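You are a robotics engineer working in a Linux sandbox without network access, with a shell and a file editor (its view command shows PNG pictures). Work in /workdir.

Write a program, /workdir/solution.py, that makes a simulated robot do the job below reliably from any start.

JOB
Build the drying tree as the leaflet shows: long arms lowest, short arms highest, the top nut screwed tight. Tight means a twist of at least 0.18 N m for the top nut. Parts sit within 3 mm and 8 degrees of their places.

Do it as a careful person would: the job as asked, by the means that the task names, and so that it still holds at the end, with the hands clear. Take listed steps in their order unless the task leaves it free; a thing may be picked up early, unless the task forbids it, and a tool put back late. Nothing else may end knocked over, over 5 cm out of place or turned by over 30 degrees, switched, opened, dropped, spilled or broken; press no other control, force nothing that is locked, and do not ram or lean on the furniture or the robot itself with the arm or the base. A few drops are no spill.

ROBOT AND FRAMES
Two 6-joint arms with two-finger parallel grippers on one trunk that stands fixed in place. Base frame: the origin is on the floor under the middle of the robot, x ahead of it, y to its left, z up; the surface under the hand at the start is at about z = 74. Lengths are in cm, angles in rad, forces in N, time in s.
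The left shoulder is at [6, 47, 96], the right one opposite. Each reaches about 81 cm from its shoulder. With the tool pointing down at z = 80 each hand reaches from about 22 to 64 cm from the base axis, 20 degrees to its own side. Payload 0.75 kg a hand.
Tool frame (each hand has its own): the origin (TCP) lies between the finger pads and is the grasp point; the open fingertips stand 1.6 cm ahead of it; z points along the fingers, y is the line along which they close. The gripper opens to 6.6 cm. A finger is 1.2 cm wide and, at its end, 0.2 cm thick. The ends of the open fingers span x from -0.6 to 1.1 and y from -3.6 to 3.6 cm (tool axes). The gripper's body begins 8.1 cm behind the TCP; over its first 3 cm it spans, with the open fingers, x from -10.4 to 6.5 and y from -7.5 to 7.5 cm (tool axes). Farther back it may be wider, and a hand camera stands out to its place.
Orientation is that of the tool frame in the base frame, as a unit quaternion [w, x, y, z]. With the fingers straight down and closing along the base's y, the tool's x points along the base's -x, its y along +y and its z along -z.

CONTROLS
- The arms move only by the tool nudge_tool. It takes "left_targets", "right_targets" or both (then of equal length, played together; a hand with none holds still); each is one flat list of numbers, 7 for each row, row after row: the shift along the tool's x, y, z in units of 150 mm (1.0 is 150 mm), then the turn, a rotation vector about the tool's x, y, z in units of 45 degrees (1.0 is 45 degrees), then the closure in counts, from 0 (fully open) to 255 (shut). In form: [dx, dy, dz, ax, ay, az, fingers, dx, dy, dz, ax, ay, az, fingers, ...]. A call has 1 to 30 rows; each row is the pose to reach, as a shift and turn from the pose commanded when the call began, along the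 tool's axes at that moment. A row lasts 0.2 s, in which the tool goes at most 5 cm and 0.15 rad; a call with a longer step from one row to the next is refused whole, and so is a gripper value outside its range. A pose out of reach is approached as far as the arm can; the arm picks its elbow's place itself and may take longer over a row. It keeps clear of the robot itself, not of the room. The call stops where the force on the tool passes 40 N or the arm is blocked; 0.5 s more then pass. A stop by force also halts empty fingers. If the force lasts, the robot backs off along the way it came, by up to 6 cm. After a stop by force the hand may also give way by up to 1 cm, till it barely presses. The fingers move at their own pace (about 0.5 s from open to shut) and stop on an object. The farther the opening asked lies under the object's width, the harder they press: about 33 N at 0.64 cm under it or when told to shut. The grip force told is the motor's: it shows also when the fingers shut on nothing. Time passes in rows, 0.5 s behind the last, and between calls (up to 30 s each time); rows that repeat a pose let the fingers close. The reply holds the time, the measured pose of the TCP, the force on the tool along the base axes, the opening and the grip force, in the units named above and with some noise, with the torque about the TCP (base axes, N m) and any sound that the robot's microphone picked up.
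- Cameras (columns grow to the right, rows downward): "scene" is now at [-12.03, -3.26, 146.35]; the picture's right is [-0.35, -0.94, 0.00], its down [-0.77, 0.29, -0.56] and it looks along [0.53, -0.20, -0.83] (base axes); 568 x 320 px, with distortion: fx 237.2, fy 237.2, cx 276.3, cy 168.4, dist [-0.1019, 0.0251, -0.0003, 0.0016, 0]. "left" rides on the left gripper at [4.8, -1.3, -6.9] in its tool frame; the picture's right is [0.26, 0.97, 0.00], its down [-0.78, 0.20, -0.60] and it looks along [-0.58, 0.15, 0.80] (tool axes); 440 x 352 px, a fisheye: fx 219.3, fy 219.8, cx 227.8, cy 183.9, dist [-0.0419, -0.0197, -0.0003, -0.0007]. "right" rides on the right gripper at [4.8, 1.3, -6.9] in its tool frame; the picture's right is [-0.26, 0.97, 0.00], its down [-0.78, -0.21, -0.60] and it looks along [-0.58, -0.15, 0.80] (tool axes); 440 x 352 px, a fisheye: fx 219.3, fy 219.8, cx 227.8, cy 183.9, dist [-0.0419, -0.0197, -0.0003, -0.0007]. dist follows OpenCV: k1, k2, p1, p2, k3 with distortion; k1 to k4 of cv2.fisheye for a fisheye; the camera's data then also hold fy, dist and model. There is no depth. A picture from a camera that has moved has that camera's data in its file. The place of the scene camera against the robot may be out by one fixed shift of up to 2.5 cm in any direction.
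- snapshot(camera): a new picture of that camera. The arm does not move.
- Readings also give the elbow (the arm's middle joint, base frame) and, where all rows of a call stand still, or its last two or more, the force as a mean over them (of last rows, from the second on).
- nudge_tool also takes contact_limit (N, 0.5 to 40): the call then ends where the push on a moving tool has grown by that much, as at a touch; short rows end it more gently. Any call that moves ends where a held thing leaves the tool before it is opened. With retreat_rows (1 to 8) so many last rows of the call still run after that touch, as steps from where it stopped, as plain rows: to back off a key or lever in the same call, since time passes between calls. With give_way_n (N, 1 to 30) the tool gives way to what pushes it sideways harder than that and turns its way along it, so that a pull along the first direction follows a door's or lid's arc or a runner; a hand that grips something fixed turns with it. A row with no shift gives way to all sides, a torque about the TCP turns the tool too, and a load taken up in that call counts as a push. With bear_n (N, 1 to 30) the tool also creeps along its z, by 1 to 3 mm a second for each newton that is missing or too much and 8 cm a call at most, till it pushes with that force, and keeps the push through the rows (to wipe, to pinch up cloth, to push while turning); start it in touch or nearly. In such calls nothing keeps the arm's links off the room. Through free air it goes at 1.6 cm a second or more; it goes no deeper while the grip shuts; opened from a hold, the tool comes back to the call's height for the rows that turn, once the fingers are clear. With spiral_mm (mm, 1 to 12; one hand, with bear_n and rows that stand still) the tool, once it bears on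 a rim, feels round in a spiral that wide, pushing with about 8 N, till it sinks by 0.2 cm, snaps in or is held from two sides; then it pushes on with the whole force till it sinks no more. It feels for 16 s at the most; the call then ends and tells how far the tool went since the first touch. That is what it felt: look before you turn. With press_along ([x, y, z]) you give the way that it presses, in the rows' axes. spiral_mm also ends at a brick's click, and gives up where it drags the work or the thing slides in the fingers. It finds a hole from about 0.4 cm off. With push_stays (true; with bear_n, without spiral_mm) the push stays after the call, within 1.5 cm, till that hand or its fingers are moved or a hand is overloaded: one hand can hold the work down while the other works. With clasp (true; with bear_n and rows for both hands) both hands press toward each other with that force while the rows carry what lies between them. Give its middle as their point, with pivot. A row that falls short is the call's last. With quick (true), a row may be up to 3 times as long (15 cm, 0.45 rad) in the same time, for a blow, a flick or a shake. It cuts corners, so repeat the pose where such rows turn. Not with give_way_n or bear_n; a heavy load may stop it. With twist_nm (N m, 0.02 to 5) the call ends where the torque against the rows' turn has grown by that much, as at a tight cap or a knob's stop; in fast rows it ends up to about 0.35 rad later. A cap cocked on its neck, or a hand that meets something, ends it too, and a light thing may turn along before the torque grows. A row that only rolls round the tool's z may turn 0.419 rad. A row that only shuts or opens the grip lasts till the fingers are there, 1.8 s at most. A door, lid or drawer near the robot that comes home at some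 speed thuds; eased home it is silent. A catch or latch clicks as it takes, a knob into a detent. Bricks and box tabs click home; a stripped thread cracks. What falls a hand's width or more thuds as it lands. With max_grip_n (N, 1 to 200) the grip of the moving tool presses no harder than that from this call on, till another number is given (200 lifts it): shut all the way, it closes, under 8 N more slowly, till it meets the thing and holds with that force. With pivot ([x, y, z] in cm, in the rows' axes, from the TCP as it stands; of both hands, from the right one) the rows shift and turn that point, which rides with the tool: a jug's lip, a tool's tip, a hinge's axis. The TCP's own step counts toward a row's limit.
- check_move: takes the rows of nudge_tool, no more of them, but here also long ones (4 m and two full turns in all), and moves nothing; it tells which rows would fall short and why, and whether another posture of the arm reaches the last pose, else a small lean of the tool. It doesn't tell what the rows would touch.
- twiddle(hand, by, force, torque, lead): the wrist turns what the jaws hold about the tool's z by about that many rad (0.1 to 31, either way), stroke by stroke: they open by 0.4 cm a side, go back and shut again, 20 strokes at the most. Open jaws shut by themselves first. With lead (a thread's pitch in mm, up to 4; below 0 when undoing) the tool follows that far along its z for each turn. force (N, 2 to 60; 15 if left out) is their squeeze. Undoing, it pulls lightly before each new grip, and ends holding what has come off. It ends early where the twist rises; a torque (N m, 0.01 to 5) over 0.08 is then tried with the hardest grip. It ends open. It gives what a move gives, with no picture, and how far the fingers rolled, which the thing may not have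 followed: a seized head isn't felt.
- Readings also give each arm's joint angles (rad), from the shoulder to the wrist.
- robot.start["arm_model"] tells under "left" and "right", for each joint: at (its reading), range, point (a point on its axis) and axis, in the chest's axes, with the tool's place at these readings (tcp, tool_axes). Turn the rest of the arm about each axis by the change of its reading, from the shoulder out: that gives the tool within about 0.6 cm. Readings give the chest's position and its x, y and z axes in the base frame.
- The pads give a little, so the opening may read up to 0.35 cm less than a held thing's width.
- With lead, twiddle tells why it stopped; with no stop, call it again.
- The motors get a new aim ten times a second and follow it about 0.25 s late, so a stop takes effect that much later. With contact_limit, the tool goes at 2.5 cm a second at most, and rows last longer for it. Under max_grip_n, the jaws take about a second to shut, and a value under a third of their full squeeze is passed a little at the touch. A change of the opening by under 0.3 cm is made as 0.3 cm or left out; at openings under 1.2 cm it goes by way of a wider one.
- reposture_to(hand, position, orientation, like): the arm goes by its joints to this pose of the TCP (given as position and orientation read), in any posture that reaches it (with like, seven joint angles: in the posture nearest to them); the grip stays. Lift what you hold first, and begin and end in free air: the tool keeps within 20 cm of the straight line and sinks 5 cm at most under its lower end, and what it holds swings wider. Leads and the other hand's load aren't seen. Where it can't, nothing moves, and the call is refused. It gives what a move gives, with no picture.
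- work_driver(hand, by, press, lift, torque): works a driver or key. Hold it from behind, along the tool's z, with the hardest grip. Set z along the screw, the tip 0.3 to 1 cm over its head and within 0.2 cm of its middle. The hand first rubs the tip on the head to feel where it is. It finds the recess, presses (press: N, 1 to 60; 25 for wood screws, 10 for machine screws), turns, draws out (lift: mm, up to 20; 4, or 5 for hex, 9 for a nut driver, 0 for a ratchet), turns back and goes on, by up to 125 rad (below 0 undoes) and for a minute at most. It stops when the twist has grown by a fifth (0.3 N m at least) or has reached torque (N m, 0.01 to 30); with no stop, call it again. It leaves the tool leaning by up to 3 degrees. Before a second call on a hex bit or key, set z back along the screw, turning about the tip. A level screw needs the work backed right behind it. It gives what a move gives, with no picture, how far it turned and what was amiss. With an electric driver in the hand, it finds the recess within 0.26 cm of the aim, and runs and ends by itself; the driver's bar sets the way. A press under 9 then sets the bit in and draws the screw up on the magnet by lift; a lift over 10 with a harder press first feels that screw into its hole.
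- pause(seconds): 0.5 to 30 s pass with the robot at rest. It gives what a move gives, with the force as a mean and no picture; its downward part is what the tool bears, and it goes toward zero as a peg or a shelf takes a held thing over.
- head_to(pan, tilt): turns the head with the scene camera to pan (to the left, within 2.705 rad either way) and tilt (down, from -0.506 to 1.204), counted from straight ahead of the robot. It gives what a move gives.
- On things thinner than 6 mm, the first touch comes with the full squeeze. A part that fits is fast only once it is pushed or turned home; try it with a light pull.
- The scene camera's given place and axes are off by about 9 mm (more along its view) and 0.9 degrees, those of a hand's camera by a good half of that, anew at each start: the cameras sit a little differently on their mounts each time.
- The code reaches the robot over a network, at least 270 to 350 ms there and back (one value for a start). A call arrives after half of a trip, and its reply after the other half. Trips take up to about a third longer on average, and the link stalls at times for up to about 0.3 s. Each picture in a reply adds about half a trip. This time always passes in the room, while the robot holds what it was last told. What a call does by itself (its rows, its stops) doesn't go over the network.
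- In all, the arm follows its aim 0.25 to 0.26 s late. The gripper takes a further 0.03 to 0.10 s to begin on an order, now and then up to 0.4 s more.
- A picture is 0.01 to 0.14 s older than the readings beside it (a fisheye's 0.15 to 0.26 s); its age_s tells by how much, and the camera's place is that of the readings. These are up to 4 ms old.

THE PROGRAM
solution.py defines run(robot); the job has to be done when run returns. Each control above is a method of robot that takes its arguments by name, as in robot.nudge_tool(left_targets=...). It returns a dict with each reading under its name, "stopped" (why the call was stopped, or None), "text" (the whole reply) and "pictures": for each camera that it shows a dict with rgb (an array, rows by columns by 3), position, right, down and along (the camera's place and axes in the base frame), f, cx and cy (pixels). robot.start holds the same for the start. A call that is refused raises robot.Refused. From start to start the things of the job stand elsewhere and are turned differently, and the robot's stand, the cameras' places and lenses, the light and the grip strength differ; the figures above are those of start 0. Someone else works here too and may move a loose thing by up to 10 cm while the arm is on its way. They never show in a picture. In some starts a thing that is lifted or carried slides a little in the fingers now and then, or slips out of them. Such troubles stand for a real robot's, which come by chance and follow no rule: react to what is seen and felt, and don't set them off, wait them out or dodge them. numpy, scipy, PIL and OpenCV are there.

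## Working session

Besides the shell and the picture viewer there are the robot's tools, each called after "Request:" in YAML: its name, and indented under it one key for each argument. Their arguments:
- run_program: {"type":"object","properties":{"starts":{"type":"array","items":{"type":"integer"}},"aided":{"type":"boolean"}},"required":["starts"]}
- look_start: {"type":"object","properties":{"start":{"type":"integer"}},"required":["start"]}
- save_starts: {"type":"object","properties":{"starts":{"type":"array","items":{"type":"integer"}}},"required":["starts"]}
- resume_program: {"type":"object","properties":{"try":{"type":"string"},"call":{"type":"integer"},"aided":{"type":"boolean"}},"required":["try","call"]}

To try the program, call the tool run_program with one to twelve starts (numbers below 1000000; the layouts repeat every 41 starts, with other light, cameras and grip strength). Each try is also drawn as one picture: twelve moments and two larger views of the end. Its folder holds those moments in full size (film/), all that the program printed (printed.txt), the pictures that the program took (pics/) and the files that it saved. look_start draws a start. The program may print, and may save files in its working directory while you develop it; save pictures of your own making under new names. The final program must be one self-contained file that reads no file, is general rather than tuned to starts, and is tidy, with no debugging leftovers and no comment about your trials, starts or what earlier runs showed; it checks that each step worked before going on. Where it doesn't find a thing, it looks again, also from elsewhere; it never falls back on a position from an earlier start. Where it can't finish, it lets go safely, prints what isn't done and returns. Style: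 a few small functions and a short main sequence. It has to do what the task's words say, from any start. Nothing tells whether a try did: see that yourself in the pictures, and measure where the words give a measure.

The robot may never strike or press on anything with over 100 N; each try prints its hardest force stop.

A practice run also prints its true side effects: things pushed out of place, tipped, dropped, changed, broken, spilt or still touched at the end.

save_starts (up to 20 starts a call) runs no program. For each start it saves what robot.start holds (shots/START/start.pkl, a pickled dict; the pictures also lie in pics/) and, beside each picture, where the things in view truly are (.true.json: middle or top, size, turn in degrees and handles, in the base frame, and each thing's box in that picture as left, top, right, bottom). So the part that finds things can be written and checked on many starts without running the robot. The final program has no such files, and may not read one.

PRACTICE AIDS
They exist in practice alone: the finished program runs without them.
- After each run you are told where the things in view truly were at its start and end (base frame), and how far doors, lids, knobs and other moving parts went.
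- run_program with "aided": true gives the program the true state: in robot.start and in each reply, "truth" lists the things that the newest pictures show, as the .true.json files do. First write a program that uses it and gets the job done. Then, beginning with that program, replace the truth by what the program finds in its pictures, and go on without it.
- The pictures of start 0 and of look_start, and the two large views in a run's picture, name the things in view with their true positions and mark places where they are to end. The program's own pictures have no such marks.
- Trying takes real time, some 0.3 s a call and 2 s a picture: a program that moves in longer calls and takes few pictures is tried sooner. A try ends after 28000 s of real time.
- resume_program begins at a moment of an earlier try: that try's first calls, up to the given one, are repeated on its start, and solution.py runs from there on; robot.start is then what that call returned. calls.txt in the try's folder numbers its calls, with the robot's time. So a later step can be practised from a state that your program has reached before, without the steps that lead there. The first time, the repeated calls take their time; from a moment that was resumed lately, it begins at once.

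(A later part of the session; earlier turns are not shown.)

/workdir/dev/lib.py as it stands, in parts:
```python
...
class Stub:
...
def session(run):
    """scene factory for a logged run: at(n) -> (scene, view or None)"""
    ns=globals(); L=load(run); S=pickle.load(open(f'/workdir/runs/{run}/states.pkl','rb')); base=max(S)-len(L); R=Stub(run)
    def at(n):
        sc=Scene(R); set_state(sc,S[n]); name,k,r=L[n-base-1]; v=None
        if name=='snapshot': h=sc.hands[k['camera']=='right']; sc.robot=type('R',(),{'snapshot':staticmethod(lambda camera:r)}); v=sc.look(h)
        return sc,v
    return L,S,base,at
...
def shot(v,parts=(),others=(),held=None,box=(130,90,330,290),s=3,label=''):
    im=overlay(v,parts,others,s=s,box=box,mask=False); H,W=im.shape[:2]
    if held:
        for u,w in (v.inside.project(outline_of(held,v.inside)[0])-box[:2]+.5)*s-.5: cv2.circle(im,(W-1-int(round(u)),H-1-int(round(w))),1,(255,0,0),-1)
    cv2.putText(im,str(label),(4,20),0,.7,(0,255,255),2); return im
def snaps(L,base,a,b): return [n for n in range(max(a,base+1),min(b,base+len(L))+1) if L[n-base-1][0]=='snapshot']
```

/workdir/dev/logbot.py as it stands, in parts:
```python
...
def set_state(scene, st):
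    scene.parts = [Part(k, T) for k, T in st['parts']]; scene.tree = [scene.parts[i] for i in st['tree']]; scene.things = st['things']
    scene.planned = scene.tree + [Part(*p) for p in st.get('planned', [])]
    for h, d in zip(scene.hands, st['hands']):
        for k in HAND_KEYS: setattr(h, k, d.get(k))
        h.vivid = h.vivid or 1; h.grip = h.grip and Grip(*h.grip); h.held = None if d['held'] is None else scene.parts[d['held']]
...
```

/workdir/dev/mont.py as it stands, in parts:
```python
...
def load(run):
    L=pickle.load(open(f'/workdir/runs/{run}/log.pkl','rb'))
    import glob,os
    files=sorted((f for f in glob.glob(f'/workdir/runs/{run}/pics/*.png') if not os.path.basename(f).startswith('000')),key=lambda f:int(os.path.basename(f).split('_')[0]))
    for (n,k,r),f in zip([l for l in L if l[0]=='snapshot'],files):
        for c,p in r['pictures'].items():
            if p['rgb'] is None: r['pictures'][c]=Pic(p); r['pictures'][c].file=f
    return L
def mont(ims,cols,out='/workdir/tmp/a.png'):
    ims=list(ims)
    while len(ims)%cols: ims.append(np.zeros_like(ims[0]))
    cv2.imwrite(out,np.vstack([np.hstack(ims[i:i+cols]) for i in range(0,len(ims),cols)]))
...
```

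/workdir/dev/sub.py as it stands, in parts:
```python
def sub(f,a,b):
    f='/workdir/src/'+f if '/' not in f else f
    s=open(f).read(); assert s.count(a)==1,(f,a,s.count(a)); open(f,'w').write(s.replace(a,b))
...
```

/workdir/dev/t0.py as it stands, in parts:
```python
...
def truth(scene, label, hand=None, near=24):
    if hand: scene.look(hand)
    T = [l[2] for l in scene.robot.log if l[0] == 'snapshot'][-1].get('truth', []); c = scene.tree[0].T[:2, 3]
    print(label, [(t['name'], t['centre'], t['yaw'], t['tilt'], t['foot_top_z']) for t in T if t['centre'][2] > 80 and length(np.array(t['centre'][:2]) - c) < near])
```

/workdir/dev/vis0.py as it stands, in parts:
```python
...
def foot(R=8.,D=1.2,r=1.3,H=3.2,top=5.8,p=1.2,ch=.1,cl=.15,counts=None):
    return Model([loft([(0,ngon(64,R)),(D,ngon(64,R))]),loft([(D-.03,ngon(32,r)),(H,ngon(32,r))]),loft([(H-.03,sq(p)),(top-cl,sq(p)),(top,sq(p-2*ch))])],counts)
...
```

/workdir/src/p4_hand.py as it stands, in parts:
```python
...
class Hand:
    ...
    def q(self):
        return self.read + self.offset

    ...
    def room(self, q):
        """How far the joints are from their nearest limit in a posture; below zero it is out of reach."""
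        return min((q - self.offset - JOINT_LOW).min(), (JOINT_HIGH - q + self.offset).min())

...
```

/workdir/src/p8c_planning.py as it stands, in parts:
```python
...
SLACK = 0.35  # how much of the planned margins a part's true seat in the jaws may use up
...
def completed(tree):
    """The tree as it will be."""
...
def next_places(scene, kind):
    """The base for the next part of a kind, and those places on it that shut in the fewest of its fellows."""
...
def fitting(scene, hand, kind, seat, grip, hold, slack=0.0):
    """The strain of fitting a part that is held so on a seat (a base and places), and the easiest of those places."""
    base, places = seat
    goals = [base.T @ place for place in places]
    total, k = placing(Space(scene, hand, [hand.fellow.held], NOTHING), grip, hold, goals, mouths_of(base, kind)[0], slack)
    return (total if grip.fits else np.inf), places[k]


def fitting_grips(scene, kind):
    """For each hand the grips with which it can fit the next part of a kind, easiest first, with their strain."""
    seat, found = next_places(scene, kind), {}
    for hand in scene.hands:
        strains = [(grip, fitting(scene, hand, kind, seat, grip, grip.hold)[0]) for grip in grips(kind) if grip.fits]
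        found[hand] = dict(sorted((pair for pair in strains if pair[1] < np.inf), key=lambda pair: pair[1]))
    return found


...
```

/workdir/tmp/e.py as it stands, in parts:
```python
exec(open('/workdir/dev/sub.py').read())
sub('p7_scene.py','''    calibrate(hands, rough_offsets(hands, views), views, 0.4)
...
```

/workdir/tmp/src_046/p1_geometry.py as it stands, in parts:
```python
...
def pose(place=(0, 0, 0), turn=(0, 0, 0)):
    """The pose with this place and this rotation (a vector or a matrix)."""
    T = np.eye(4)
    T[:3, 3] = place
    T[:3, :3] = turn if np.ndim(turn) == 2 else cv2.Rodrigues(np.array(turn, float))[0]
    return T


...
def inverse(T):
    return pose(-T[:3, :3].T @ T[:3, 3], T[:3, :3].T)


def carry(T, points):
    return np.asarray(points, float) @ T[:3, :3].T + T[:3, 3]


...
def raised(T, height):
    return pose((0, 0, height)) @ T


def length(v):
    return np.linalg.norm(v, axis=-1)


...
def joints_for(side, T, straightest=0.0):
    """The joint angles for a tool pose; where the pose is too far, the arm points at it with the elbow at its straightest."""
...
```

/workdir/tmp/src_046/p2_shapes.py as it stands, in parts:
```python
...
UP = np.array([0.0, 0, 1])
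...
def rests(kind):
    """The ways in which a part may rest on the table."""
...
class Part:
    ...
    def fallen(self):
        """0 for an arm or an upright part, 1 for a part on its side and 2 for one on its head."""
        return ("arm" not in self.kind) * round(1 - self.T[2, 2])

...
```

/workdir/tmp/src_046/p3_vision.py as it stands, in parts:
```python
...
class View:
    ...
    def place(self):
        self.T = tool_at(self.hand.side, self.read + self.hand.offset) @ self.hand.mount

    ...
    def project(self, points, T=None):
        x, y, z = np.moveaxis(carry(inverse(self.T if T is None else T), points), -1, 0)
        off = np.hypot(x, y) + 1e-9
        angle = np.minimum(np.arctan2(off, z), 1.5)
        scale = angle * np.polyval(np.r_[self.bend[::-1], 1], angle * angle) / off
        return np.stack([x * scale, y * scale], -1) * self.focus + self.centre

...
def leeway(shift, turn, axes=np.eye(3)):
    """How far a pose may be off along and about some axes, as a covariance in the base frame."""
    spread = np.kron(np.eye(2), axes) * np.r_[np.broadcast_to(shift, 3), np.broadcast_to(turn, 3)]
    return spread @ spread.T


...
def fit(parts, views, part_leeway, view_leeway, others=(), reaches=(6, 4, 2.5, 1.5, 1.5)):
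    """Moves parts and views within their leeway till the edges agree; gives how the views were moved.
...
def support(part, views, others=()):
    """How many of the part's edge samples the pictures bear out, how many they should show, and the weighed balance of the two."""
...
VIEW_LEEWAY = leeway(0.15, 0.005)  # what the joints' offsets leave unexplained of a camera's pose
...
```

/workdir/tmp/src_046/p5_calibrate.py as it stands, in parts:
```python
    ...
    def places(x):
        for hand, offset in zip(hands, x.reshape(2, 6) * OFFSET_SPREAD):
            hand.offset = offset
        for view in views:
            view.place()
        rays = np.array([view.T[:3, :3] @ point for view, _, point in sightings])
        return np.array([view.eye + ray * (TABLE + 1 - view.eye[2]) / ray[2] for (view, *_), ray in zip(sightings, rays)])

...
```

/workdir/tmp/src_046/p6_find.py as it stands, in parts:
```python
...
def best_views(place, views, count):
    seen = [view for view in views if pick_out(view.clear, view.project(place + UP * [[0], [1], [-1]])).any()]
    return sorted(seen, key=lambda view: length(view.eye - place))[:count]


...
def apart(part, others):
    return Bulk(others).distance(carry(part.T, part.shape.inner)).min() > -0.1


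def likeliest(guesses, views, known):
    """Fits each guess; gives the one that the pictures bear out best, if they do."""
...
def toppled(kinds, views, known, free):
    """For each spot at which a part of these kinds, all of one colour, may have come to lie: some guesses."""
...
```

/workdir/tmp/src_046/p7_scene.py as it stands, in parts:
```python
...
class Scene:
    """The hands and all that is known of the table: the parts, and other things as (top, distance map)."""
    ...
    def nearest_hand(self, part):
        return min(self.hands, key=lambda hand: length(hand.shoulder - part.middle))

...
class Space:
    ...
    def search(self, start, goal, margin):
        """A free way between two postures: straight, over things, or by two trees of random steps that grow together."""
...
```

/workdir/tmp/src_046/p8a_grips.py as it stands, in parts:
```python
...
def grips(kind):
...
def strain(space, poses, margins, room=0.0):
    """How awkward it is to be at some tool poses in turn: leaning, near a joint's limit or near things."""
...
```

```bash
cd /workdir && cat > tmp/sec.sh <<'E'
awk -v k="=== $2" 'index($0,"===") {on=0} index($0,k) {on=1} on' /workdir/runs/$1/trace.txt | grep -v "tree moved\|hold share" | sed -E 's/\|[0-9]+s\|[0-9]+c\] +/] /; s/  +/ /g' | cut -c1-150 | head -${3:-50}
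E
for s in 13 26; do echo "#### $s"; bash tmp/sec.sh 047_start$s nut 400 | grep -v "near\|taken"| head -40; done
```

```text
#### 13
[430] === nut
[432] take nut@27,-6,76 left tilt 0 w3.3 fit at [0. 0. 2.6]
[447] TROUBLE NoWay: no free way for the left hand <drops route>
[458] put nut@53,22,76
[519] looked again, missing {}
[519] take nut@53,22,76 left tilt 0 w3.3 fit at [0. 0. 2.6]
[535] TROUBLE NoWay: no free way for the left hand <drops route>
[543] put nut@54,20,76
[605] looked again, missing {}
[605] take nut@54,20,76 left tilt 0 w3.3 fit at [ 0. -0. 2.6]
[621] TROUBLE NoWay: no free way for the left hand <drops route>
[629] put nut@55,20,76
[693] looked again, missing {}
[693] take nut@55,20,76 left tilt 0 w3.3 fit at [0. 0. 2.6]
[711] TROUBLE NoWay: no free way for the left hand <drops route>
[720] put nut@54,20,76
[781] looked again, missing {}
[781] take nut@54,20,76 left tilt 0 w3.3 fit at [0. 0. 2.6]
[796] TROUBLE NoWay: no free way for the left hand <drops route>
[804] put nut@53,21,76
[865] looked again, missing {}
[865] take nut@53,21,76 left tilt 0 w3.3 fit at [0. 0. 2.6]
#### 26
[452] === nut
[454] take nut@37,-7,76 left tilt 23 w3.3 - at [ 0. -0. 2.6]
[479] put nut@61,24,76
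[479] take nut@61,24,76 left tilt 11 w3.3 - at [ 0. -0. 2.5]
[518] looked again, missing {}
[518] take nut@61,24,76 left tilt 11 w3.3 - at [-0. 0. 2.6]
[541] put nut@60,26,76
[541] take nut@60,26,76 left tilt 11 w3.3 - at [-0. -0. 2.6]
[564] put nut@58,33,76
[564] take nut@58,33,76 left tilt 0 w3.3 - at [0. 0. 2.6]
[587] put nut@58,35,76
[587] take nut@58,35,76 left tilt 0 w3.3 fit at [0. 0. 2.6]
[605] TROUBLE NoWay: no free way for the left hand <drops route>
[613] put nut@59,33,76
[675] looked again, missing {}
[675] take nut@60,33,76 left tilt 0 w3.3 - at [0. 0. 2.6]
[697] put nut@59,31,76
[697] take nut@59,31,76 left tilt 0 w3.3 fit at [0. 0. 2.6]
[712] TROUBLE NoWay: no free way for the left hand <drops route>
[724] put nut@59,31,76
[789] looked again, missing {}
[789] take nut@59,31,76 left tilt 0 w3.3 - at [0. 0. 2.6]
[811] put nut@59,31,76
[811] take nut@59,31,76 left tilt 0 w3.3 fit at [0. 0. 2.6]
[827] TROUBLE NoWay: no free way for the left hand <drops route>
[836] put nut@58,30,76
[900] looked again, missing {}
[900] take nut@58,30,76 left tilt 0 w3.3 - at [0. 0. 2.6]
[924] put nut@59,31,76
[924] take nut@59,31,76 left tilt 0 w3.3 fit at [0. 0. 2.6]
[939] TROUBLE NoWay: no free way for the left hand <drops route>
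[949] put nut@58,31,76
[1009] looked again, missing {}
[1009] take nut@58,31,76 left tilt 0 w3.3 - at [0. 0. 2.6]
[1033] put nut@59,30,76
[1033] take nut@59,30,76 left tilt 0 w3.3 fit at [0. 0. 2.6]
```

```bash
cd /workdir && cat > tmp/q4.py <<'E'
exec(open('/workdir/dev/lib.py').read())
import re,os
def info(sc):
    sc.planned=completed(sc.tree); nut=sc.planned[-1]; h=sc.nearest_hand(nut); foot=sc.tree[0]
    g=[g for g in grips('nut') if g.fits][0]; base,places=next_places(sc,'nut')
    rooms=[h.room(joints_for(h.side,raised(base.T@p@inverse(g.hold),2.1))) for p in places]
    return f"{h.side[0]} d={length((foot.T[:3,3]-h.shoulder)[:2]):.1f}/{length((nut.T[:3,3]-h.shoulder)[:2]):.1f} z={nut.T[2,3]:.1f} off={h.offset[[2,4]].round(3)} room={max(rooms):.3f} q={joints_for(h.side,raised(base.T@places[np.argmax(rooms)]@inverse(g.hold),2.1))[[2,4]]} nominal={fitting(sc,h,'nut',(base,places),g,g.hold)[0]:.2f}"
for d in sorted(glob.glob('/workdir/runs/038_*')+glob.glob('/workdir/runs/04[06]_*')):
    m=re.search(r'\[(\d+)\|.*\] 21 nut',open(d+'/trace.txt').read())
    if not m: continue
    run=os.path.basename(d); S=pickle.load(open(d+'/states.pkl','rb')); sc=Scene(Stub(run)); set_state(sc,S[int(m[1])]); print(run,info(sc))
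for run,n in (('047_start26',479),('047_start13',432)):
    S=pickle.load(open(f'/workdir/runs/{run}/states.pkl','rb')); sc=Scene(Stub(run)); set_state(sc,S[min(k for k in S if k>n)]); print(run,info(sc))
E
python3 tmp/q4.py
```

```text
038_start29 r d=46.0/46.1 z=106.5 off=[-0.01  0.01] room=0.172 q=[0.72 1.98] nominal=0.55
038_start31 r d=46.5/46.4 z=106.4 off=[-0.01 -0.01] room=0.171 q=[0.73 1.97] nominal=0.44
038_start32 l d=46.5/46.4 z=106.5 off=[-0.01  0.04] room=0.229 q=[0.73 1.96] nominal=0.24
038_start33 r d=46.2/46.3 z=106.2 off=[-0.01  0.01] room=0.225 q=[0.78 1.93] nominal=0.21
038_start34 l d=46.0/46.3 z=106.6 off=[-0.02  0.04] room=0.211 q=[0.72 1.98] nominal=0.29
038_start35 r d=46.7/46.5 z=106.2 off=[-0.01 -0.02] room=0.164 q=[0.72 1.96] nominal=0.56
038_start36 r d=43.7/43.4 z=106.6 off=[-0.01  0.  ] room=0.256 q=[0.95 1.89] nominal=0.07
040_start124 r d=46.4/46.3 z=106.4 off=[-0.02  0.01] room=0.184 q=[0.73 1.97] nominal=0.39
040_start125 r d=43.7/43.4 z=106.2 off=[-0.01 -0.02] room=0.250 q=[0.97 1.88] nominal=0.09
040_start63 l d=46.4/46.4 z=106.1 off=[-0.01  0.04] room=0.226 q=[0.73 1.97] nominal=0.31
040_start65 r d=45.7/46.0 z=106.4 off=[-0.01  0.05] room=0.270 q=[0.79 1.93] nominal=0.06
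040_start66 r d=46.6/46.4 z=106.5 off=[-0.01  0.04] room=0.249 q=[0.76 1.94] nominal=0.12
040_start79 r d=46.4/46.3 z=106.4 off=[-0.01  0.04] room=0.217 q=[0.72 1.98] nominal=0.34
040_start80 r d=46.3/46.3 z=106.3 off=[-0.    0.02] room=0.213 q=[0.74 1.96] nominal=0.34
046_start210 r d=46.3/46.2 z=106.6 off=[-0.01 -0.  ] room=0.173 q=[0.73 1.98] nominal=0.44
046_start222 l d=46.5/46.5 z=106.4 off=[-0.02  0.02] room=0.199 q=[0.72 1.97] nominal=0.42
046_start224 r d=45.2/45.2 z=106.2 off=[-0.01  0.02] room=0.246 q=[0.83 1.93] nominal=0.12
046_start248 r d=46.6/46.4 z=106.3 off=[-0.01 -0.02] room=0.182 q=[0.75 1.95] nominal=0.42
046_start250 l d=46.1/46.1 z=106.4 off=[-0.02  0.04] room=0.224 q=[0.74 1.97] nominal=0.32
046_start255 r d=46.3/46.3 z=106.2 off=[-0.01  0.02] room=0.238 q=[0.77 1.94] nominal=0.17
046_start264 r d=46.8/46.4 z=106.6 off=[-0.01  0.  ] room=0.178 q=[0.71 1.97] nominal=0.50
046_start273 r d=44.7/44.6 z=106.5 off=[-0.02  0.07] room=0.314 q=[0.88 1.9 ] nominal=0.00
046_start64 r d=46.4/46.3 z=106.3 off=[-0.01  0.01] room=0.228 q=[0.78 1.93] nominal=0.20
047_start26 l d=46.4/46.6 z=106.4 off=[-0.01 -0.05] room=0.114 q=[0.69 1.99] nominal=inf
047_start13 l d=46.5/46.5 z=106.3 off=[-0.01  0.04] room=0.215 q=[0.72 1.97] nominal=0.27
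```

```bash
cd /workdir && cat > tmp/ed.py <<'E'
exec(open('/workdir/dev/sub.py').read())
sub('p8c_planning.py','''def fitting_grips(scene, kind):
    """For each hand the grips with which it can fit the next part of a kind, easiest first, with their strain."""
    seat, found = next_places(scene, kind), {}
    for hand in scene.hands:
        strains = [(grip, fitting(scene, hand, kind, seat, grip, grip.hold)[0]) for grip in grips(kind) if grip.fits]
        found[hand] = dict(sorted((pair for pair in strains if pair[1] < np.inf), key=lambda pair: pair[1]))
    return found
''','''def fitting_grips(scene, kind, slack=0.0):
    """For each hand the grips with which it can fit the next part of a kind, easiest first, with their strain."""
    seat, found = next_places(scene, kind), {}
    for hand in scene.hands:
        strains = [(grip, fitting(scene, hand, kind, seat, grip, grip.hold, slack)[0]) for grip in grips(kind) if grip.fits]
        found[hand] = dict(sorted((pair for pair in strains if pair[1] < np.inf), key=lambda pair: pair[1]))
    return found if slack or any(found.values()) else fitting_grips(scene, kind, SLACK)
''')
E
python3 tmp/ed.py; for s in 14 3; do echo "#### $s"; bash tmp/sec.sh 047_start$s "top post" 48; done
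```

```text
#### 14
[260] === top post
[262] take top post@62,-17,79 right tilt 34 w1.2 fit at [0. 0. 9.]
[266] near top post [ 0.23 -0.03 -0. ] [0.1 0.2 1.1] share 0.73/1
[270] near top post [-0.1 0.02 0.11] [-0.1 -0.6 -0.7] share 0.77/3
[273] near top post [-0.03 -0. 0.06] [-0. -0.1 0.4] share 0.76/4
[277] taken pad off [0.16 0. 0.09] turn [0. 1.6 0. ] w 1.1
[280] dropping top post@62,-18,89
[281] TROUBLE Dropped: the top post has slipped from the right hand <drops jaws play>
[372] looked again, missing {'top post': 1}
[372] TROUBLE Trouble: no top post has been found <drops fetch>
[436] looked again, missing {'top post': 1}
[436] TROUBLE Trouble: no top post has been found <drops fetch>
[500] looked again, missing {'top post': 1}
[500] TROUBLE Trouble: no top post has been found <drops fetch>
[559] looked again, missing {'top post': 1}
[559] TROUBLE Trouble: no top post has been found <drops fetch>
[618] looked again, missing {'top post': 1}
#### 3
[372] === top post
[375] take top post@45,-33,79 right tilt 11 w1.2 fit at [-0. 0. 8.9]
[379] near top post [-0.14 0.04 -0. ] [ 0.5 0.5 -1. ] share 0.69/1
[383] near top post [ 0. -0.01 -0.11] [-0.1 0.2 0.2] share 0.59/3
[386] near top post [ 0.02 -0.01 -0.04] [ 0.1 -0. 0.7] share 0.57/4
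[389] taken pad off [0.05 0. 0.03] turn [ 0. -0.8 0. ] w 1.11
[392] dropping top post@43,-23,94
[393] TROUBLE Dropped: the top post has slipped from the right hand <drops jaws play>
[423] looked again, missing {}
[423] take top post@53,-4,75(up -0.0) right tilt 11 w2.6 - at [-0.2 0.2 2. ]
[427] near top post [0.01 0.03 0.1 ] [-0.3 -0.1 8.1] share 0.78/1
[431] near top post [0.01 0.02 0.02] [-0.6 -0.5 0.7] share 0.70/3
[434] near top post [0.02 0.02 0.01] [-0.2 -0.2 0.8] share 0.72/4
[437] taken pad off [-0.02 0.02 0.01] turn [ 0. 0. -0.] w 2.48
[448] put top post@50,-16,75(up 0.0)
[448] take top post@50,-16,75(up 0.0) right tilt 45 w2.6 - at [-0.2 0.2 2. ]
[452] near top post [-0.32 -0.17 -0.34] [ 0.2 0.8 13.1] share 0.67/1
[456] near top post [-0.01 0.04 0.13] [-0.7 -0.4 2.4] share 0.70/3
[459] near top post [0.04 0.06 0.01] [ 0. -0.4 -1.5] share 0.68/4
[462] taken pad off [-0.04 0.04 0.12] turn [0. 2.4 0. ] w 2.48
[474] put top post@28,-54,79
[474] take top post@28,-54,79 right tilt 0 w1.2 fit at [0. 0. 9.]
[479] near top post [ 0.11 -0.13 0.01] [-0. -0. 1.5] share 0.65/1
[483] near top post [-0.01 -0.06 0.06] [-0.1 0. -0.8] share 0.59/3
[486] near top post [-0. 0.04 0.06] [ 0.4 -0.1 -1.5] share 0.60/4
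[489] taken pad off [-0. -0.08 0.03] turn [-0. -0.3 -0. ] w 1.11
[490] TROUBLE Dropped: the top post has slipped from the right hand <drops fetch lift glide shift play>
[568] looked again, missing {'top post': 1}
[568] TROUBLE Trouble: no top post has been found <drops fetch>
[627] looked again, missing {'top post': 1}
[627] TROUBLE Trouble: no top post has been found <drops fetch>
[686] looked again, missing {'top post': 1}
[686] TROUBLE Trouble: no top post has been found <drops fetch>
[745] looked again, missing {}
[745] take top post@25,-50,75(up 0.0) right tilt 23 w2.6 - at [-0.3 0.1 2. ]
[747] near top post [ 0.34 0.04 -0.36] [ 2. -0.1 45.4] share 0.56/1
[751] near top post [-0.03 0. 0.12] [-0.9 0.1 24.7] share 0.52/3
```

```bash
cd /workdir && for s in 7 8 13 14 16 26 3 11; do echo "#### $s"; for k in "top post" nut post hub; do [ "$s$k" = "13nut" -o "$s$k" = "26nut" -o "$s$k" = "3top post" -o "$s$k" = "14top post" ] || (bash tmp/sec.sh 047_start$s "$k" 400 | sed -n '/dropping/,$p' | grep "dropping\|take \|put \|TROUBLE [LNT]\|missing {'" | sed -E 's/ at \[.*//; s/ (left|right) / /; s/^\[([0-9]+)\]//; s/<.*//' | tr '\n' ';'; echo); done; done
```

```text
#### 7
 dropping top post@47,-21,86; take top post@47,-21,79 tilt 0 w1.2 fit; put top post@28,-50,79;
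 dropping nut@65,-39,79; take nut@64,-39,76 tilt 0 w3.3 fit; put nut@61,-57,76;
 dropping post@44,-12,89; take post@54,-23,80 tilt 0 w1.2 fit;
 dropping hub@40,-20,93; take hub@41,-24,75 tilt 22 w5.9 fit;
#### 8
 dropping top post@54,-31,84; take top post@54,-31,79 tilt 0 w1.2 fit; put top post@62,-56,79;
 dropping nut@52,-18,99; take nut@74,-26,76(up -1.0) tilt 45 w2.3 -; put nut@35,-53,76(up 0.0); take nut@35,-53,76(up 0.0) tilt 34 w3.3 -; put nut@34,-57,76; take nut@34,-57,76 tilt 0 w3.3 fit; put nut@30,-57,76;
 dropping post@42,-13,89; take post@36,-17,76(up 0.1) tilt 17 w2.6 -; put post@45,-6,80; take post@45,-6,80 tilt 0 w1.2 fit;
 dropping hub@54,-39,83; take hub@53,-39,75 tilt 0 w5.9 fit;
#### 13
 dropping top post@48,-7,97; take top post@35,-8,75(up -0.0) tilt 34 w2.6 -; put top post@55,-54,79; take top post@55,-54,79 tilt 34 w1.2 fit; put top post@55,-55,79;
 dropping post@47,-21,85; take post@46,-22,80 tilt 11 w1.2 fit;
 dropping hub@38,-0,94; take hub@47,-2,75 tilt 11 w5.9 fit;
#### 14
 dropping nut@31,9,114; take nut@37,30,76(up -1.0) tilt 56 w2.3 -; put nut@44,27,76(up 0.0); take nut@44,27,76(up 0.0) tilt 45 w3.3 -; put nut@52,25,76; take nut@52,25,76 tilt 0 w3.3 fit; put nut@53,26,76;
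 dropping post@46,-14,85; take post@54,-10,80 tilt 11 w1.2 fit;
 dropping hub@49,9,91(up 0.8); looked again, missing {'hub': 1}; take hub@49,-25,75 tilt 11 w5.9 fit;
#### 16
 dropping top post@37,-15,103; take top post@38,-25,75(up 0.0) tilt 1 w2.6 -; put top post@52,-40,75(up 0.0); take top post@52,-40,75(up 0.0) tilt 47 w1.2 fit; put top post@33,-24,79;
 dropping nut@47,-28,96; take nut@52,-32,76(up -1.0) tilt 56 w2.3 -; put nut@57,-53,76(up 0.0); take nut@57,-53,76(up 0.0) tilt 45 w3.3 -; put nut@53,-47,76; take nut@53,-47,76 tilt 0 w3.3 fit; put nut@53,-46,76;
 dropping post@39,-19,89; take post@32,-20,75(up 0.0) tilt 16 w2.6 -; put post@47,-7,75(up 0.0); take post@47,-7,75(up 0.0) tilt 45 w2.6 -; TROUBLE NoWay: the post cannot be taken as it lies now ; take post@46,-7,75(up 0.0) tilt 47 w1.2 fit;
 dropping hub@53,-60,80; take hub@54,-62,75 tilt 0 w5.9 fit;
#### 26
 dropping top post@52,-16,88; take top post@52,-16,79 tilt 45 w1.2 fit; put top post@49,-46,79;
 dropping post@53,-6,87; take post@64,-9,80 tilt 45 w1.2 fit;
 dropping hub@32,-46,86; take hub@32,-46,75 tilt 11 w5.9 fit;
#### 3
 dropping nut@40,-13,109; take nut@52,-13,76(up 0.2) tilt 31 w3.3 -; put nut@53,-39,76; take nut@53,-39,76 tilt 0 w3.3 fit; put nut@49,-57,76;
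 dropping post@53,-10,88; take post@52,4,75(up 0.0) tilt 48 w2.6 -; put post@45,6,80; take post@45,6,80 tilt 23 w1.2 fit;
 dropping hub@64,-34,87; take hub@62,-35,75 tilt 11 w5.9 fit;
#### 11
 dropping top post@62,-34,84; take top post@62,-34,79 tilt 0 w1.2 fit; put top post@33,-57,79;
 dropping nut@55,-27,98; take nut@66,-48,75(up 0.2) tilt 22 w3.3 -; put nut@49,-15,76(up 0.3); take nut@49,-15,76(up 0.3) tilt 30 w3.3 -; put nut@62,-39,76; take nut@62,-39,76 tilt 0 w3.3 fit; put nut@60,-41,76;
 dropping post@65,-29,100; take post@67,-29,80 tilt 23 w1.2 fit;
 dropping hub@48,-53,90; take hub@48,-53,75 tilt 0 w5.9 fit;
```

```bash
cd /workdir && cat > dev/spot.py <<'E'
"""spot.py RUN:a-b:x,y,z ... -> crops of the best views round a point"""
exec(open('/workdir/dev/lib.py').read())
def views_of(run,a,b):
    L,S,base,at=session(run); vs=[]
    for n in snaps(L,base,a,b): sc,v=at(n); v.n=n; vs.append(v)
    for v in vs: v.hand=sc.hands[v.hand.side=='right']; v.place()
    return L,sc,vs
def crops(vs,p,parts=(),count=4,r=45,s=4):
    ims=[]
    for v in best_views(np.array(p,float),vs,count):
        u,w=np.int32(v.project(np.array(p,float))); u=np.clip(u,r,440-r); w=np.clip(w,r,352-r)
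        ims.append(shot(v,parts,(),None,(u-r,w-r,u+r,w+r),s,f'{v.n} {length(v.eye-p):.0f}'))
    return ims
if __name__=='__main__' and len(sys.argv)>1 and ':' in sys.argv[1]:
    ims=[]
    for arg in sys.argv[1:]:
        run,ab,p=arg.split(':'); L,sc,vs=views_of(run,*map(int,ab.split('-'))); ims+=crops(vs,eval(p))
    mont(ims,4)
E
python3 dev/spot.py 047_start14:281-372:58,-13.7,75.3 047_start3:490-568:24,-50.3,75.3 047_start14:$(grep "dropping hub" runs/047_start14/trace.txt | sed -E 's/\[([0-9]+).*/\1/')-1080:38.7,14.2,76.2; grep -A4 "dropping hub" runs/047_start14/trace.txt
```

```text
[998|2459s|572c] dropping hub@49,9,91(up 0.8)
[999|2461s|572c] TROUBLE Dropped: the hub has slipped from the left hand  <drops jaws play>
[1026|2530s|576c]   tree moved [-0.09  0.04  0.09] [-0.1  0.7 -1.3] share 0.84/5
[1087|2668s|597c]   tree moved [-0.04  0.02  0.05] [-0.3  0.1  1.4] share 0.88/5
[1087|2668s|604c]   looked again, missing {'hub': 1}
```

View /workdir/tmp/a.png

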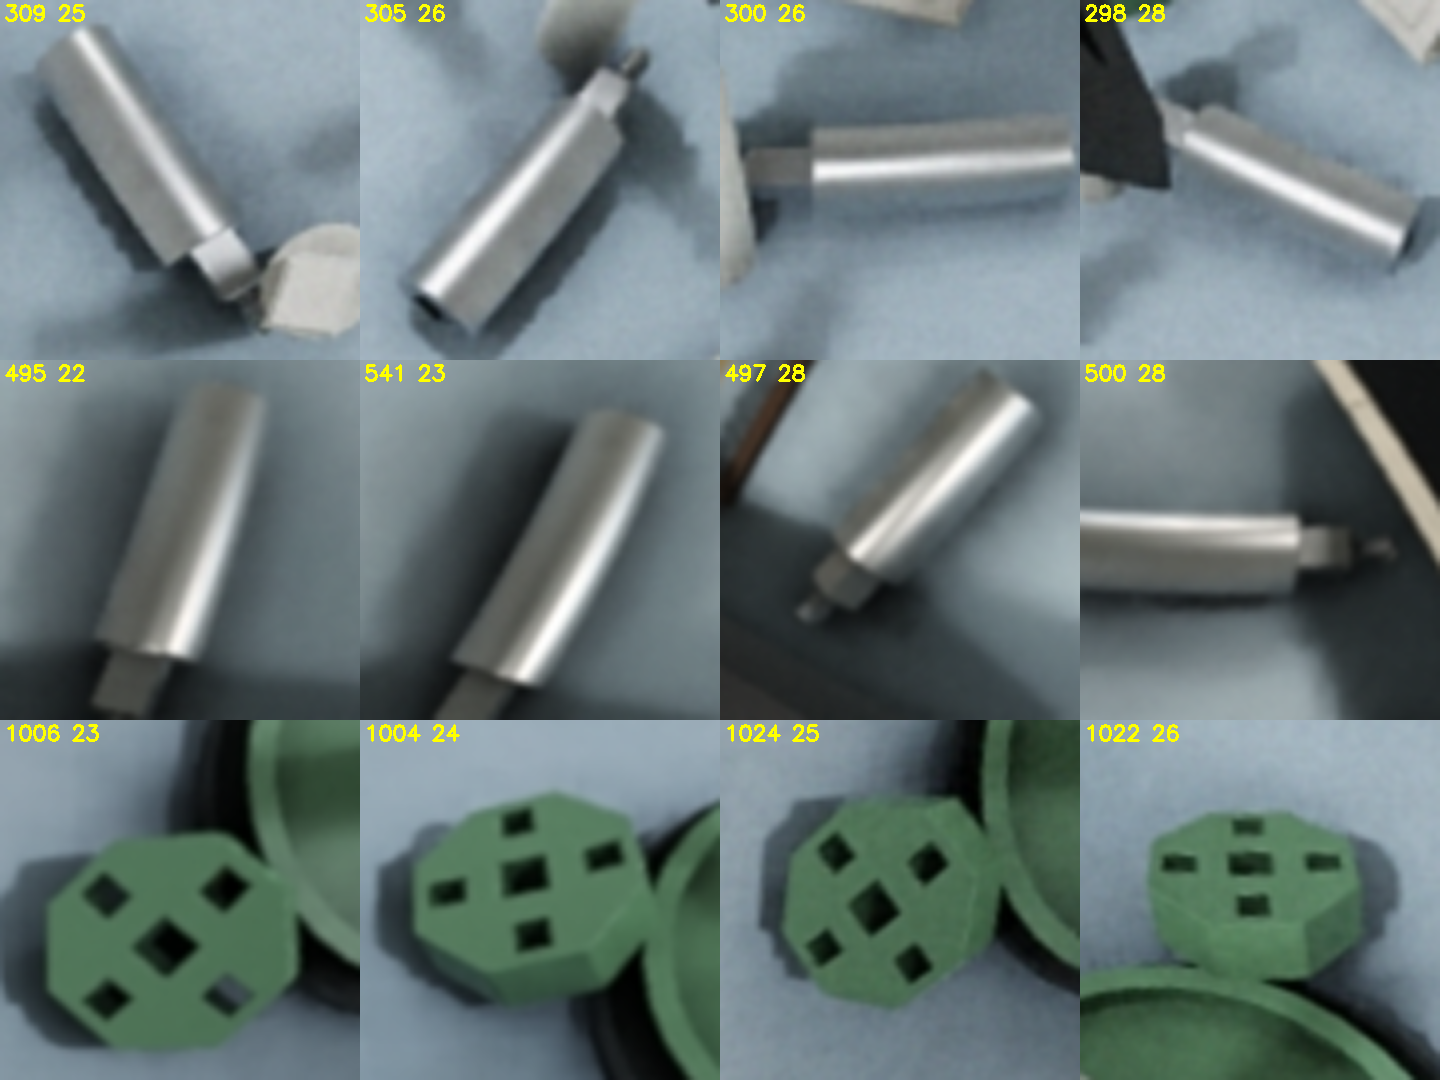

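```bash
cd /workdir && cat src/p5_calibrate.py | sed -n '/def resting_leeway/,/^def calibrate/p'; cat dev/fall.py | head -30; cat > tmp/q5.py <<'E'
import sys; sys.argv=sys.argv[:1]
exec(open('/workdir/dev/spot.py').read())
ims=[]
for run,a,b,p in (('047_start14',281,310,(58,-13.7,75.3)),('047_start14',373,436,(58,-13.7,75.3)),('047_start3',490,510,(24,-50.3,75.3)),('047_start3',569,627,(24,-50.3,75.3))):
    L,sc,vs=views_of(run,a,b); known=[q for q in sc.parts if q.kind!='top post']; print(run,a,len(vs))
    for gs in toppled(['top post'],vs,known,sc.free):
        m=np.mean([carry(g.T,g.shape.inner[0]) for g in gs],0)
        if length(m-p)<5:
            r=likeliest(gs,vs,known); best=sorted(gs,key=lambda g:-g.share)[:4]
            print('  seed',m,r and r.share,[(round(g.share,2),g.middle,g.T[:3,2],apart(g,known)) for g in best[:2]]); ims+=crops(vs,p,[r or best[0]])
        else: print('  other',m)
mont(ims,4)
E
python3 tmp/q5.py
```

```text
def resting_leeway(part):
    """Whatever lies on the table itself is level and at a known height."""
    corners, upward = carry(part.T, part.shape.points), part.T[2, :3] if "arm" in part.kind else part.T[2, 2]
    if abs(corners[:, 2].min() - TABLE) < 0.15 and abs(upward).max() > 0.9995:
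        return leeway((1, 1, 0.01), (0.002, 0.002, 0.2))
    return leeway(0.5, 0.1)
exec(open('/workdir/dev/lib.py').read())
import re
def after_drop(run):
    L,S,base,at=session(run); n0=int(re.search(r'\[(\d+)\|.*DROPPED',open(f'/workdir/runs/{run}/trace.txt').read()).group(1))
    sc,_=at(n0); views=[]
    for n in snaps(L,base,n0,9999):
        s,v=at(n); v.hand=sc.hands[v.hand.side=='right']; views.append(v)
    calibrate(sc.hands,sc.parts,views,0.02)
    return L[n0:],sc,views
def zoom(p,views,k=0,r=50,s=2):
    v=[v for v in best_views(p.middle,views,9) if pick_out(v.clear,v.project(p.skin)).mean()>.9][k]; u,w=v.project(p.middle); u=int(np.clip(u,r,440-r)); w=int(np.clip(w,r,352-r))
    return overlay(v,[p],s=s,box=(u-r,w-r,u+r,w+r),mask=False)
if __name__=='__main__':
  ims=[]
  for s in sys.argv[1:]:
    L,sc,views=after_drop(f'036_start{s}'); k=len(sc.parts); t=time.process_time()
    find_parts(views,sc.parts,sc.free); k2=len(sc.parts); t1=time.process_time()
    find_parts(views,sc.parts,sc.free,("hub","nut","post"),toppled)
    print(s,f'{t1-t:.0f}+{time.process_time()-t1:.0f}s',dict(missing(sc.parts)),[x for x in compare(sc.parts,L) if 'tilt 90/90' not in x])
    for i,p in enumerate(sc.parts[k:],k): print('   ',p.kind,'U' if i<k2 else 'T',p.middle,'up',p.T[2,2].round(2),'share',p.share.round(2)); ims.append(zoom(p,views))
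    del L,views
  mont(ims,5)
047_start14 281 8
  seed [ 59.2 -14.4  75.3] None [(np.float64(0.34), array([ 58.88, -13.09,  75.16]), array([-0.26,  0.96, -0.01]), np.True_), (np.float64(0.32), array([ 58.87, -13.08,  75.22]), array([-0.26,  0.96,  0.01]), np.True_)]
  other [64.  -1.6 75.3]
  other [64.   0.  75.3]
  other [ 73.6 -43.2  75.3]
  other [64.   8.4 75.3]
  other [58.  -7.2 75.3]
  other [ 32.8 -31.2  75.3]
  other [34.4 -4.4 75.3]
  other [ 38.8 -20.   75.3]
  other [ 38.4 -16.4  75.3]
047_start14 373 26
  seed [ 58.  -15.6  75.3] None [(np.float64(0.45), array([ 57.  , -14.19,  74.96]), array([-0.66,  0.75, -0.05]), np.False_), (np.float64(0.43), array([ 57.02, -14.1 ,  75.07]), array([-0.65,  0.76, -0.03]), np.False_)]
  seed [ 59.2 -14.   75.3] None [(np.float64(0.45), array([ 58.66, -12.87,  75.19]), array([-0.38,  0.92,  0.09]), np.True_), (np.float64(0.44), array([ 58.97, -13.28,  74.88]), array([-0.28,  0.96, -0.04]), np.True_)]
  other [ 17.6 -50.8  75.3]
  other [64.   8.8 75.3]
  other [32.  -2.  75.3]
  other [58.8 -6.4 75.3]
  other [ 24.4 -30.   75.3]
  other [ 21.2 -54.4  75.3]
  other [24.4  1.6 75.3]
  other [35.2 38.  75.3]
047_start3 490 6
  seed [ 26.4 -50.   75.3] None [(np.float64(0.41), array([ 25.1 , -49.91,  75.2 ]), array([-0.95,  0.32, -0.05]), np.True_), (np.float64(0.41), array([ 25.13, -49.93,  75.4 ]), array([-0.95,  0.31, -0.06]), np.True_)]
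  other [ 34.8 -38.4  75.3]
  other [ 32.4 -41.6  75.3]
  other [ 20.  -54.   75.3]
  other [ 27.2 -44.4  75.3]
  other [ 57.6 -46.4  75.3]
  other [ 38.8 -30.4  75.3]
  other [ 18.  -68.4  75.3]
  other [ 36.8 -34.8  75.3]
  other [ 48.8 -33.2  75.3]
047_start3 569 26
  seed [ 27.2 -50.   75.3] None [(np.float64(0.28), array([ 26.61, -49.79,  75.61]), array([ 0.87, -0.5 , -0.02]), np.True_), (np.float64(0.27), array([ 26.59, -49.83,  75.55]), array([ 0.86, -0.52, -0.04]), np.True_)]
  other [24.8 -9.6 75.3]
  other [ 30.4 -18.4  75.3]
  other [ 57.2 -26.8  75.3]
  other [ 33.6 -35.6  75.3]
  other [ 34.4 -38.8  75.3]
  other [ 20.  -54.8  75.3]
  other [ 38.  -30.8  75.3]
  other [36.4 24.4 75.3]
  other [ 39.6 -23.2  75.3]
```

```bash
cd /workdir && cat > tmp/q6.py <<'E'
import sys; sys.argv=sys.argv[:1]
exec(open('/workdir/dev/spot.py').read())
import re,os
cases=[]
for d in sorted(glob.glob('/workdir/runs/047_*')+glob.glob('/workdir/runs/036_*')):
    run=os.path.basename(d); tr=open(d+'/trace.txt').read(); L=pickle.load(open(d+'/log.pkl','rb'))
    ev=[(int(m[1]),m[2]) for m in re.finditer(r'\[(\d+)\|[^\]]*\] +(TROUBLE|tree moved|looked again|put |DROPPED|LOOKED)',tr)]
    for (a,_),(b,w) in zip(ev,ev[1:]):
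        if w in('tree moved','looked again','LOOKED') and b-a>8:
            T={}
            for n,k,r in L[a:b]:
                for t in r.get('truth',[]):
                    if t['name'] in('post','threaded top post','hub','top nut') and t.get('tilt',0)>10: T[t['name'],tuple(np.round(np.array(t['centre'][:2])/3))]=t
            for t in T.values(): cases.append((run,a,b,t)); print(run,a,b,t['name'],t['centre'],t['tilt'],t['yaw'])
print(cases[0][3]); pickle.dump(cases,open('/workdir/tmp/fallen.pkl','wb'))
E
python3 tmp/q6.py
```

```text
036_start19 179 241 post [63.9, -31.7, 75.3] 90 -158.0
036_start19 179 241 post [43.7, -50.7, 75.3] 90 93.0
036_start20 183 244 post [44.8, -25.4, 75.3] 90 -94.0
036_start20 183 244 post [48.8, -35.4, 75.3] 90 -76.0
036_start22 181 243 post [51.8, -2.2, 75.3] 90 143.0
036_start22 181 243 post [55.1, -9.4, 75.3] 90 89.0
036_start22 181 243 hub [44.8, -28.9, 76.9] 90 -69.0
036_start23 182 246 post [55.8, -32.6, 75.3] 90 113.0
036_start23 182 246 post [76.0, -40.7, 75.3] 90 -104.0
036_start24 175 235 post [55.1, -9.5, 75.6] 87 -151.0
036_start24 175 235 post [75.8, -20.3, 75.3] 90 70.0
036_start25 177 237 post [64.6, -11.7, 75.3] 90 -58.0
036_start25 177 237 post [55.1, -33.0, 75.3] 90 -60.0
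047_start13 345 375 threaded top post [35.1, -7.8, 75.3] 90 -85.0
047_start14 281 310 threaded top post [57.9, -13.7, 75.3] 90 24.0
047_start14 310 372 threaded top post [57.9, -13.7, 75.3] 90 24.0
047_start14 372 436 threaded top post [57.9, -13.7, 75.3] 90 24.0
047_start14 436 500 threaded top post [57.9, -13.7, 75.3] 90 24.0
047_start14 500 559 threaded top post [57.9, -13.7, 75.3] 90 24.0
047_start14 559 618 threaded top post [57.9, -13.7, 75.3] 90 24.0
047_start14 636 664 threaded top post [57.9, -13.7, 75.3] 90 24.0
047_start14 664 724 threaded top post [57.9, -13.7, 75.3] 90 24.0
047_start14 823 855 post [36.7, -15.2, 76.6] 78 -74.0
047_start14 823 855 threaded top post [57.9, -13.7, 75.3] 90 24.0
047_start14 855 920 post [36.7, -15.2, 76.6] 78 -74.0
047_start14 855 920 threaded top post [57.9, -13.7, 75.3] 90 24.0
047_start14 999 1026 post [36.7, -15.2, 76.6] 78 -74.0
047_start14 999 1026 hub [38.7, 14.2, 76.2] 24 62.0
047_start14 999 1026 threaded top post [57.9, -13.7, 75.3] 90 24.0
047_start14 1026 1087 post [36.7, -15.2, 76.6] 78 -74.0
047_start14 1026 1087 hub [38.7, 14.2, 76.2] 24 62.0
047_start14 1026 1087 threaded top post [57.9, -13.7, 75.3] 90 24.0
047_start16 251 282 threaded top post [38.1, -24.9, 75.3] 90 8.0
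047_start16 282 344 threaded top post [38.1, -24.9, 75.3] 90 8.0
047_start16 530 559 post [31.8, -20.0, 75.3] 90 -80.0
047_start16 596 658 post [45.6, -6.7, 75.3] 90 14.0
047_start26 1065 1093 post [45.9, -12.4, 75.3] 90 129.0
047_start26 1155 1173 post [45.9, -12.4, 75.3] 90 129.0
047_start3 393 423 post [55.5, -29.4, 75.3] 90 80.0
047_start3 393 423 threaded top post [52.5, -4.3, 75.3] 90 85.0
047_start3 490 568 post [55.5, -29.4, 75.3] 90 80.0
047_start3 490 568 threaded top post [23.9, -50.3, 75.3] 90 -113.0
047_start3 568 627 post [55.5, -29.4, 75.3] 90 80.0
047_start3 568 627 threaded top post [23.9, -50.3, 75.3] 90 -113.0
047_start3 627 686 post [55.5, -29.4, 75.3] 90 80.0
047_start3 627 686 threaded top post [23.9, -50.3, 75.3] 90 -113.0
047_start3 686 745 post [55.5, -29.4, 75.3] 90 80.0
047_start3 686 745 threaded top post [23.9, -50.3, 75.3] 90 -113.0
047_start3 776 839 post [55.5, -29.4, 75.3] 90 80.0
047_start3 776 839 threaded top post [23.9, -50.3, 75.3] 90 -113.0
047_start3 863 926 post [55.5, -29.4, 75.3] 90 80.0
047_start3 863 926 threaded top post [23.9, -50.3, 75.3] 90 -113.0
047_start3 948 1012 post [55.5, -29.4, 75.3] 90 80.0
047_start3 948 1012 threaded top post [23.9, -50.3, 75.3] 90 -113.0
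047_start3 1034 1094 post [55.5, -29.4, 75.3] 90 80.0
047_start3 1034 1094 threaded top post [23.9, -50.3, 75.3] 90 -113.0
047_start3 1111 1140 post [55.5, -29.4, 75.3] 90 80.0
047_start3 1111 1140 threaded top post [23.9, -50.3, 75.3] 90 -113.0
047_start3 1212 1245 post [50.7, 3.7, 75.3] 90 56.0
047_start3 1212 1245 post [55.5, -29.4, 75.3] 90 80.0
047_start3 1212 1245 threaded top post [23.9, -50.3, 75.3] 90 -113.0
047_start3 1333 1351 post [55.5, -29.4, 75.3] 90 80.0
047_start3 1333 1351 threaded top post [23.9, -50.3, 75.3] 90 -113.0
047_start7 473 501 post [37.5, -19.1, 75.3] 90 -24.0
047_start7 557 586 post [38.0, -19.2, 75.3] 90 -18.0
047_start7 557 586 hub [40.8, -24.0, 75.0] 180 106.0
047_start8 472 502 post [36.0, -17.5, 76.1] 82 -35.0
{'name': 'post', 'centre': [63.9, -31.7, 75.3], 'size': [2.6, 2.6, 12.3], 'yaw': -158.0, 'tilt': 90, 'foot_top_z': [73.6, 77.0]}
```

```bash
cd /workdir && cat > dev/fallen.py <<'E'
"""test set of fallen parts: for c in cases(filter): c.views, c.known, c.truth, c.scene"""
import sys; _argv=sys.argv; sys.argv=sys.argv[:1]
exec(open('/workdir/dev/spot.py').read()); sys.argv=_argv
from types import SimpleNamespace
def cases(want=lambda run,a,t:True):
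    cur=None
    for run,a,b,t in pickle.load(open('/workdir/tmp/fallen.pkl','rb')):
        if not want(run,a,t): continue
        if cur!=run: L,S,base,at=session(run); cur=run
        vs=[]
        for n in snaps(L,base,a+1,b): sc,v=at(n); v.n=n; vs.append(v)
        for v in vs: v.hand=sc.hands[v.hand.side=='right']; v.place()
        kind=NAMES.get(t['name'],t['name']); known=[p for p in sc.parts if not(p.kind==kind and length(p.middle-t['centre'])<4)]
        yield SimpleNamespace(run=run,a=a,views=vs,known=known,truth=t,kind=kind,scene=sc,at=np.array(t['centre']))
def err(c,p):
    y=np.degrees(np.arctan2(p.T[1,2],p.T[0,2]))-c.truth['yaw']-90
    return f"d={(p.middle-c.at).round(1)} yaw {(y+45)%90-45:.0f} tilt {np.degrees(np.arccos(p.T[2,2])):.0f}/{c.truth['tilt']}"
E
cat > tmp/q7.py <<'E'
exec(open('/workdir/dev/fallen.py').read())
ims=[]
for c in cases(lambda run,a,t:t['name'][0]=='t' and a in(281,372,490,568)):
    vs=best_views(c.at,c.views,8); rest=rests('top post')[1]; out=[]
    yaw=np.radians({'047_start14':114,'047_start3':157}[c.run])
    for dx,dy,dz in itertools.product(np.arange(-1.2,1.3,.4),np.arange(-.9,1,.3),(0,)):
        p=Part('top post',pose((*c.at[:2],dz),yaw*UP)@pose((dx-5.45,dy,0))@rest); its=[copy(v) for v in vs]
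        fit([p],its,[leeway(.3,.03)],[VIEW_LEEWAY/3]*len(its),c.known,(2,2,1.5)); g,s,m=support(p,its,c.known); out.append((g/s,p,its))
    out.sort(key=lambda o:-o[0]); print(c.run,c.a,[(round(float(o[0]),2),err(c,o[1])) for o in out[:2]],[round(float(x[0]/max(x[1],1)),2) for x in (support(out[0][1],[v],c.known) for v in out[0][2])]); ims+=crops(out[0][2],c.at,[out[0][1]],r=60,s=3)
mont(ims,4)
E
python3 tmp/q7.py
```

```text
047_start14 281 [(0.65, 'd=[0.2 0.4 0. ] yaw 1 tilt 90/90'), (0.64, 'd=[ 0.2  0.4 -0. ] yaw 0 tilt 90/90')] [0.71, 0.67, 0.73, 0.57, 0.67, 0.69, 0.61, 0.54]
047_start14 372 [(0.65, 'd=[0.2 0.4 0. ] yaw 1 tilt 90/90'), (0.65, 'd=[0.2 0.4 0. ] yaw 1 tilt 90/90')] [0.77, 0.57, 0.63, 0.67, 0.72, 0.65, 0.69, 0.32]
047_start3 490 [(0.57, 'd=[ 1.   0.1 -0.2] yaw 0 tilt 90/90'), (0.55, 'd=[ 1.1  0.1 -0.2] yaw 0 tilt 90/90')] [0.43, 0.62, 0.62, 0.58, 0.48, 0.59, 0.6, 0.61]
047_start3 568 [(0.48, 'd=[ 0.9 -0.  -0.1] yaw -0 tilt 90/90'), (0.48, 'd=[ 0.9 -0.  -0.1] yaw 0 tilt 90/90')] [0.6, 0.55, 0.5, 0.53, 0.29, 0.43, 0.44, 0.43]
```

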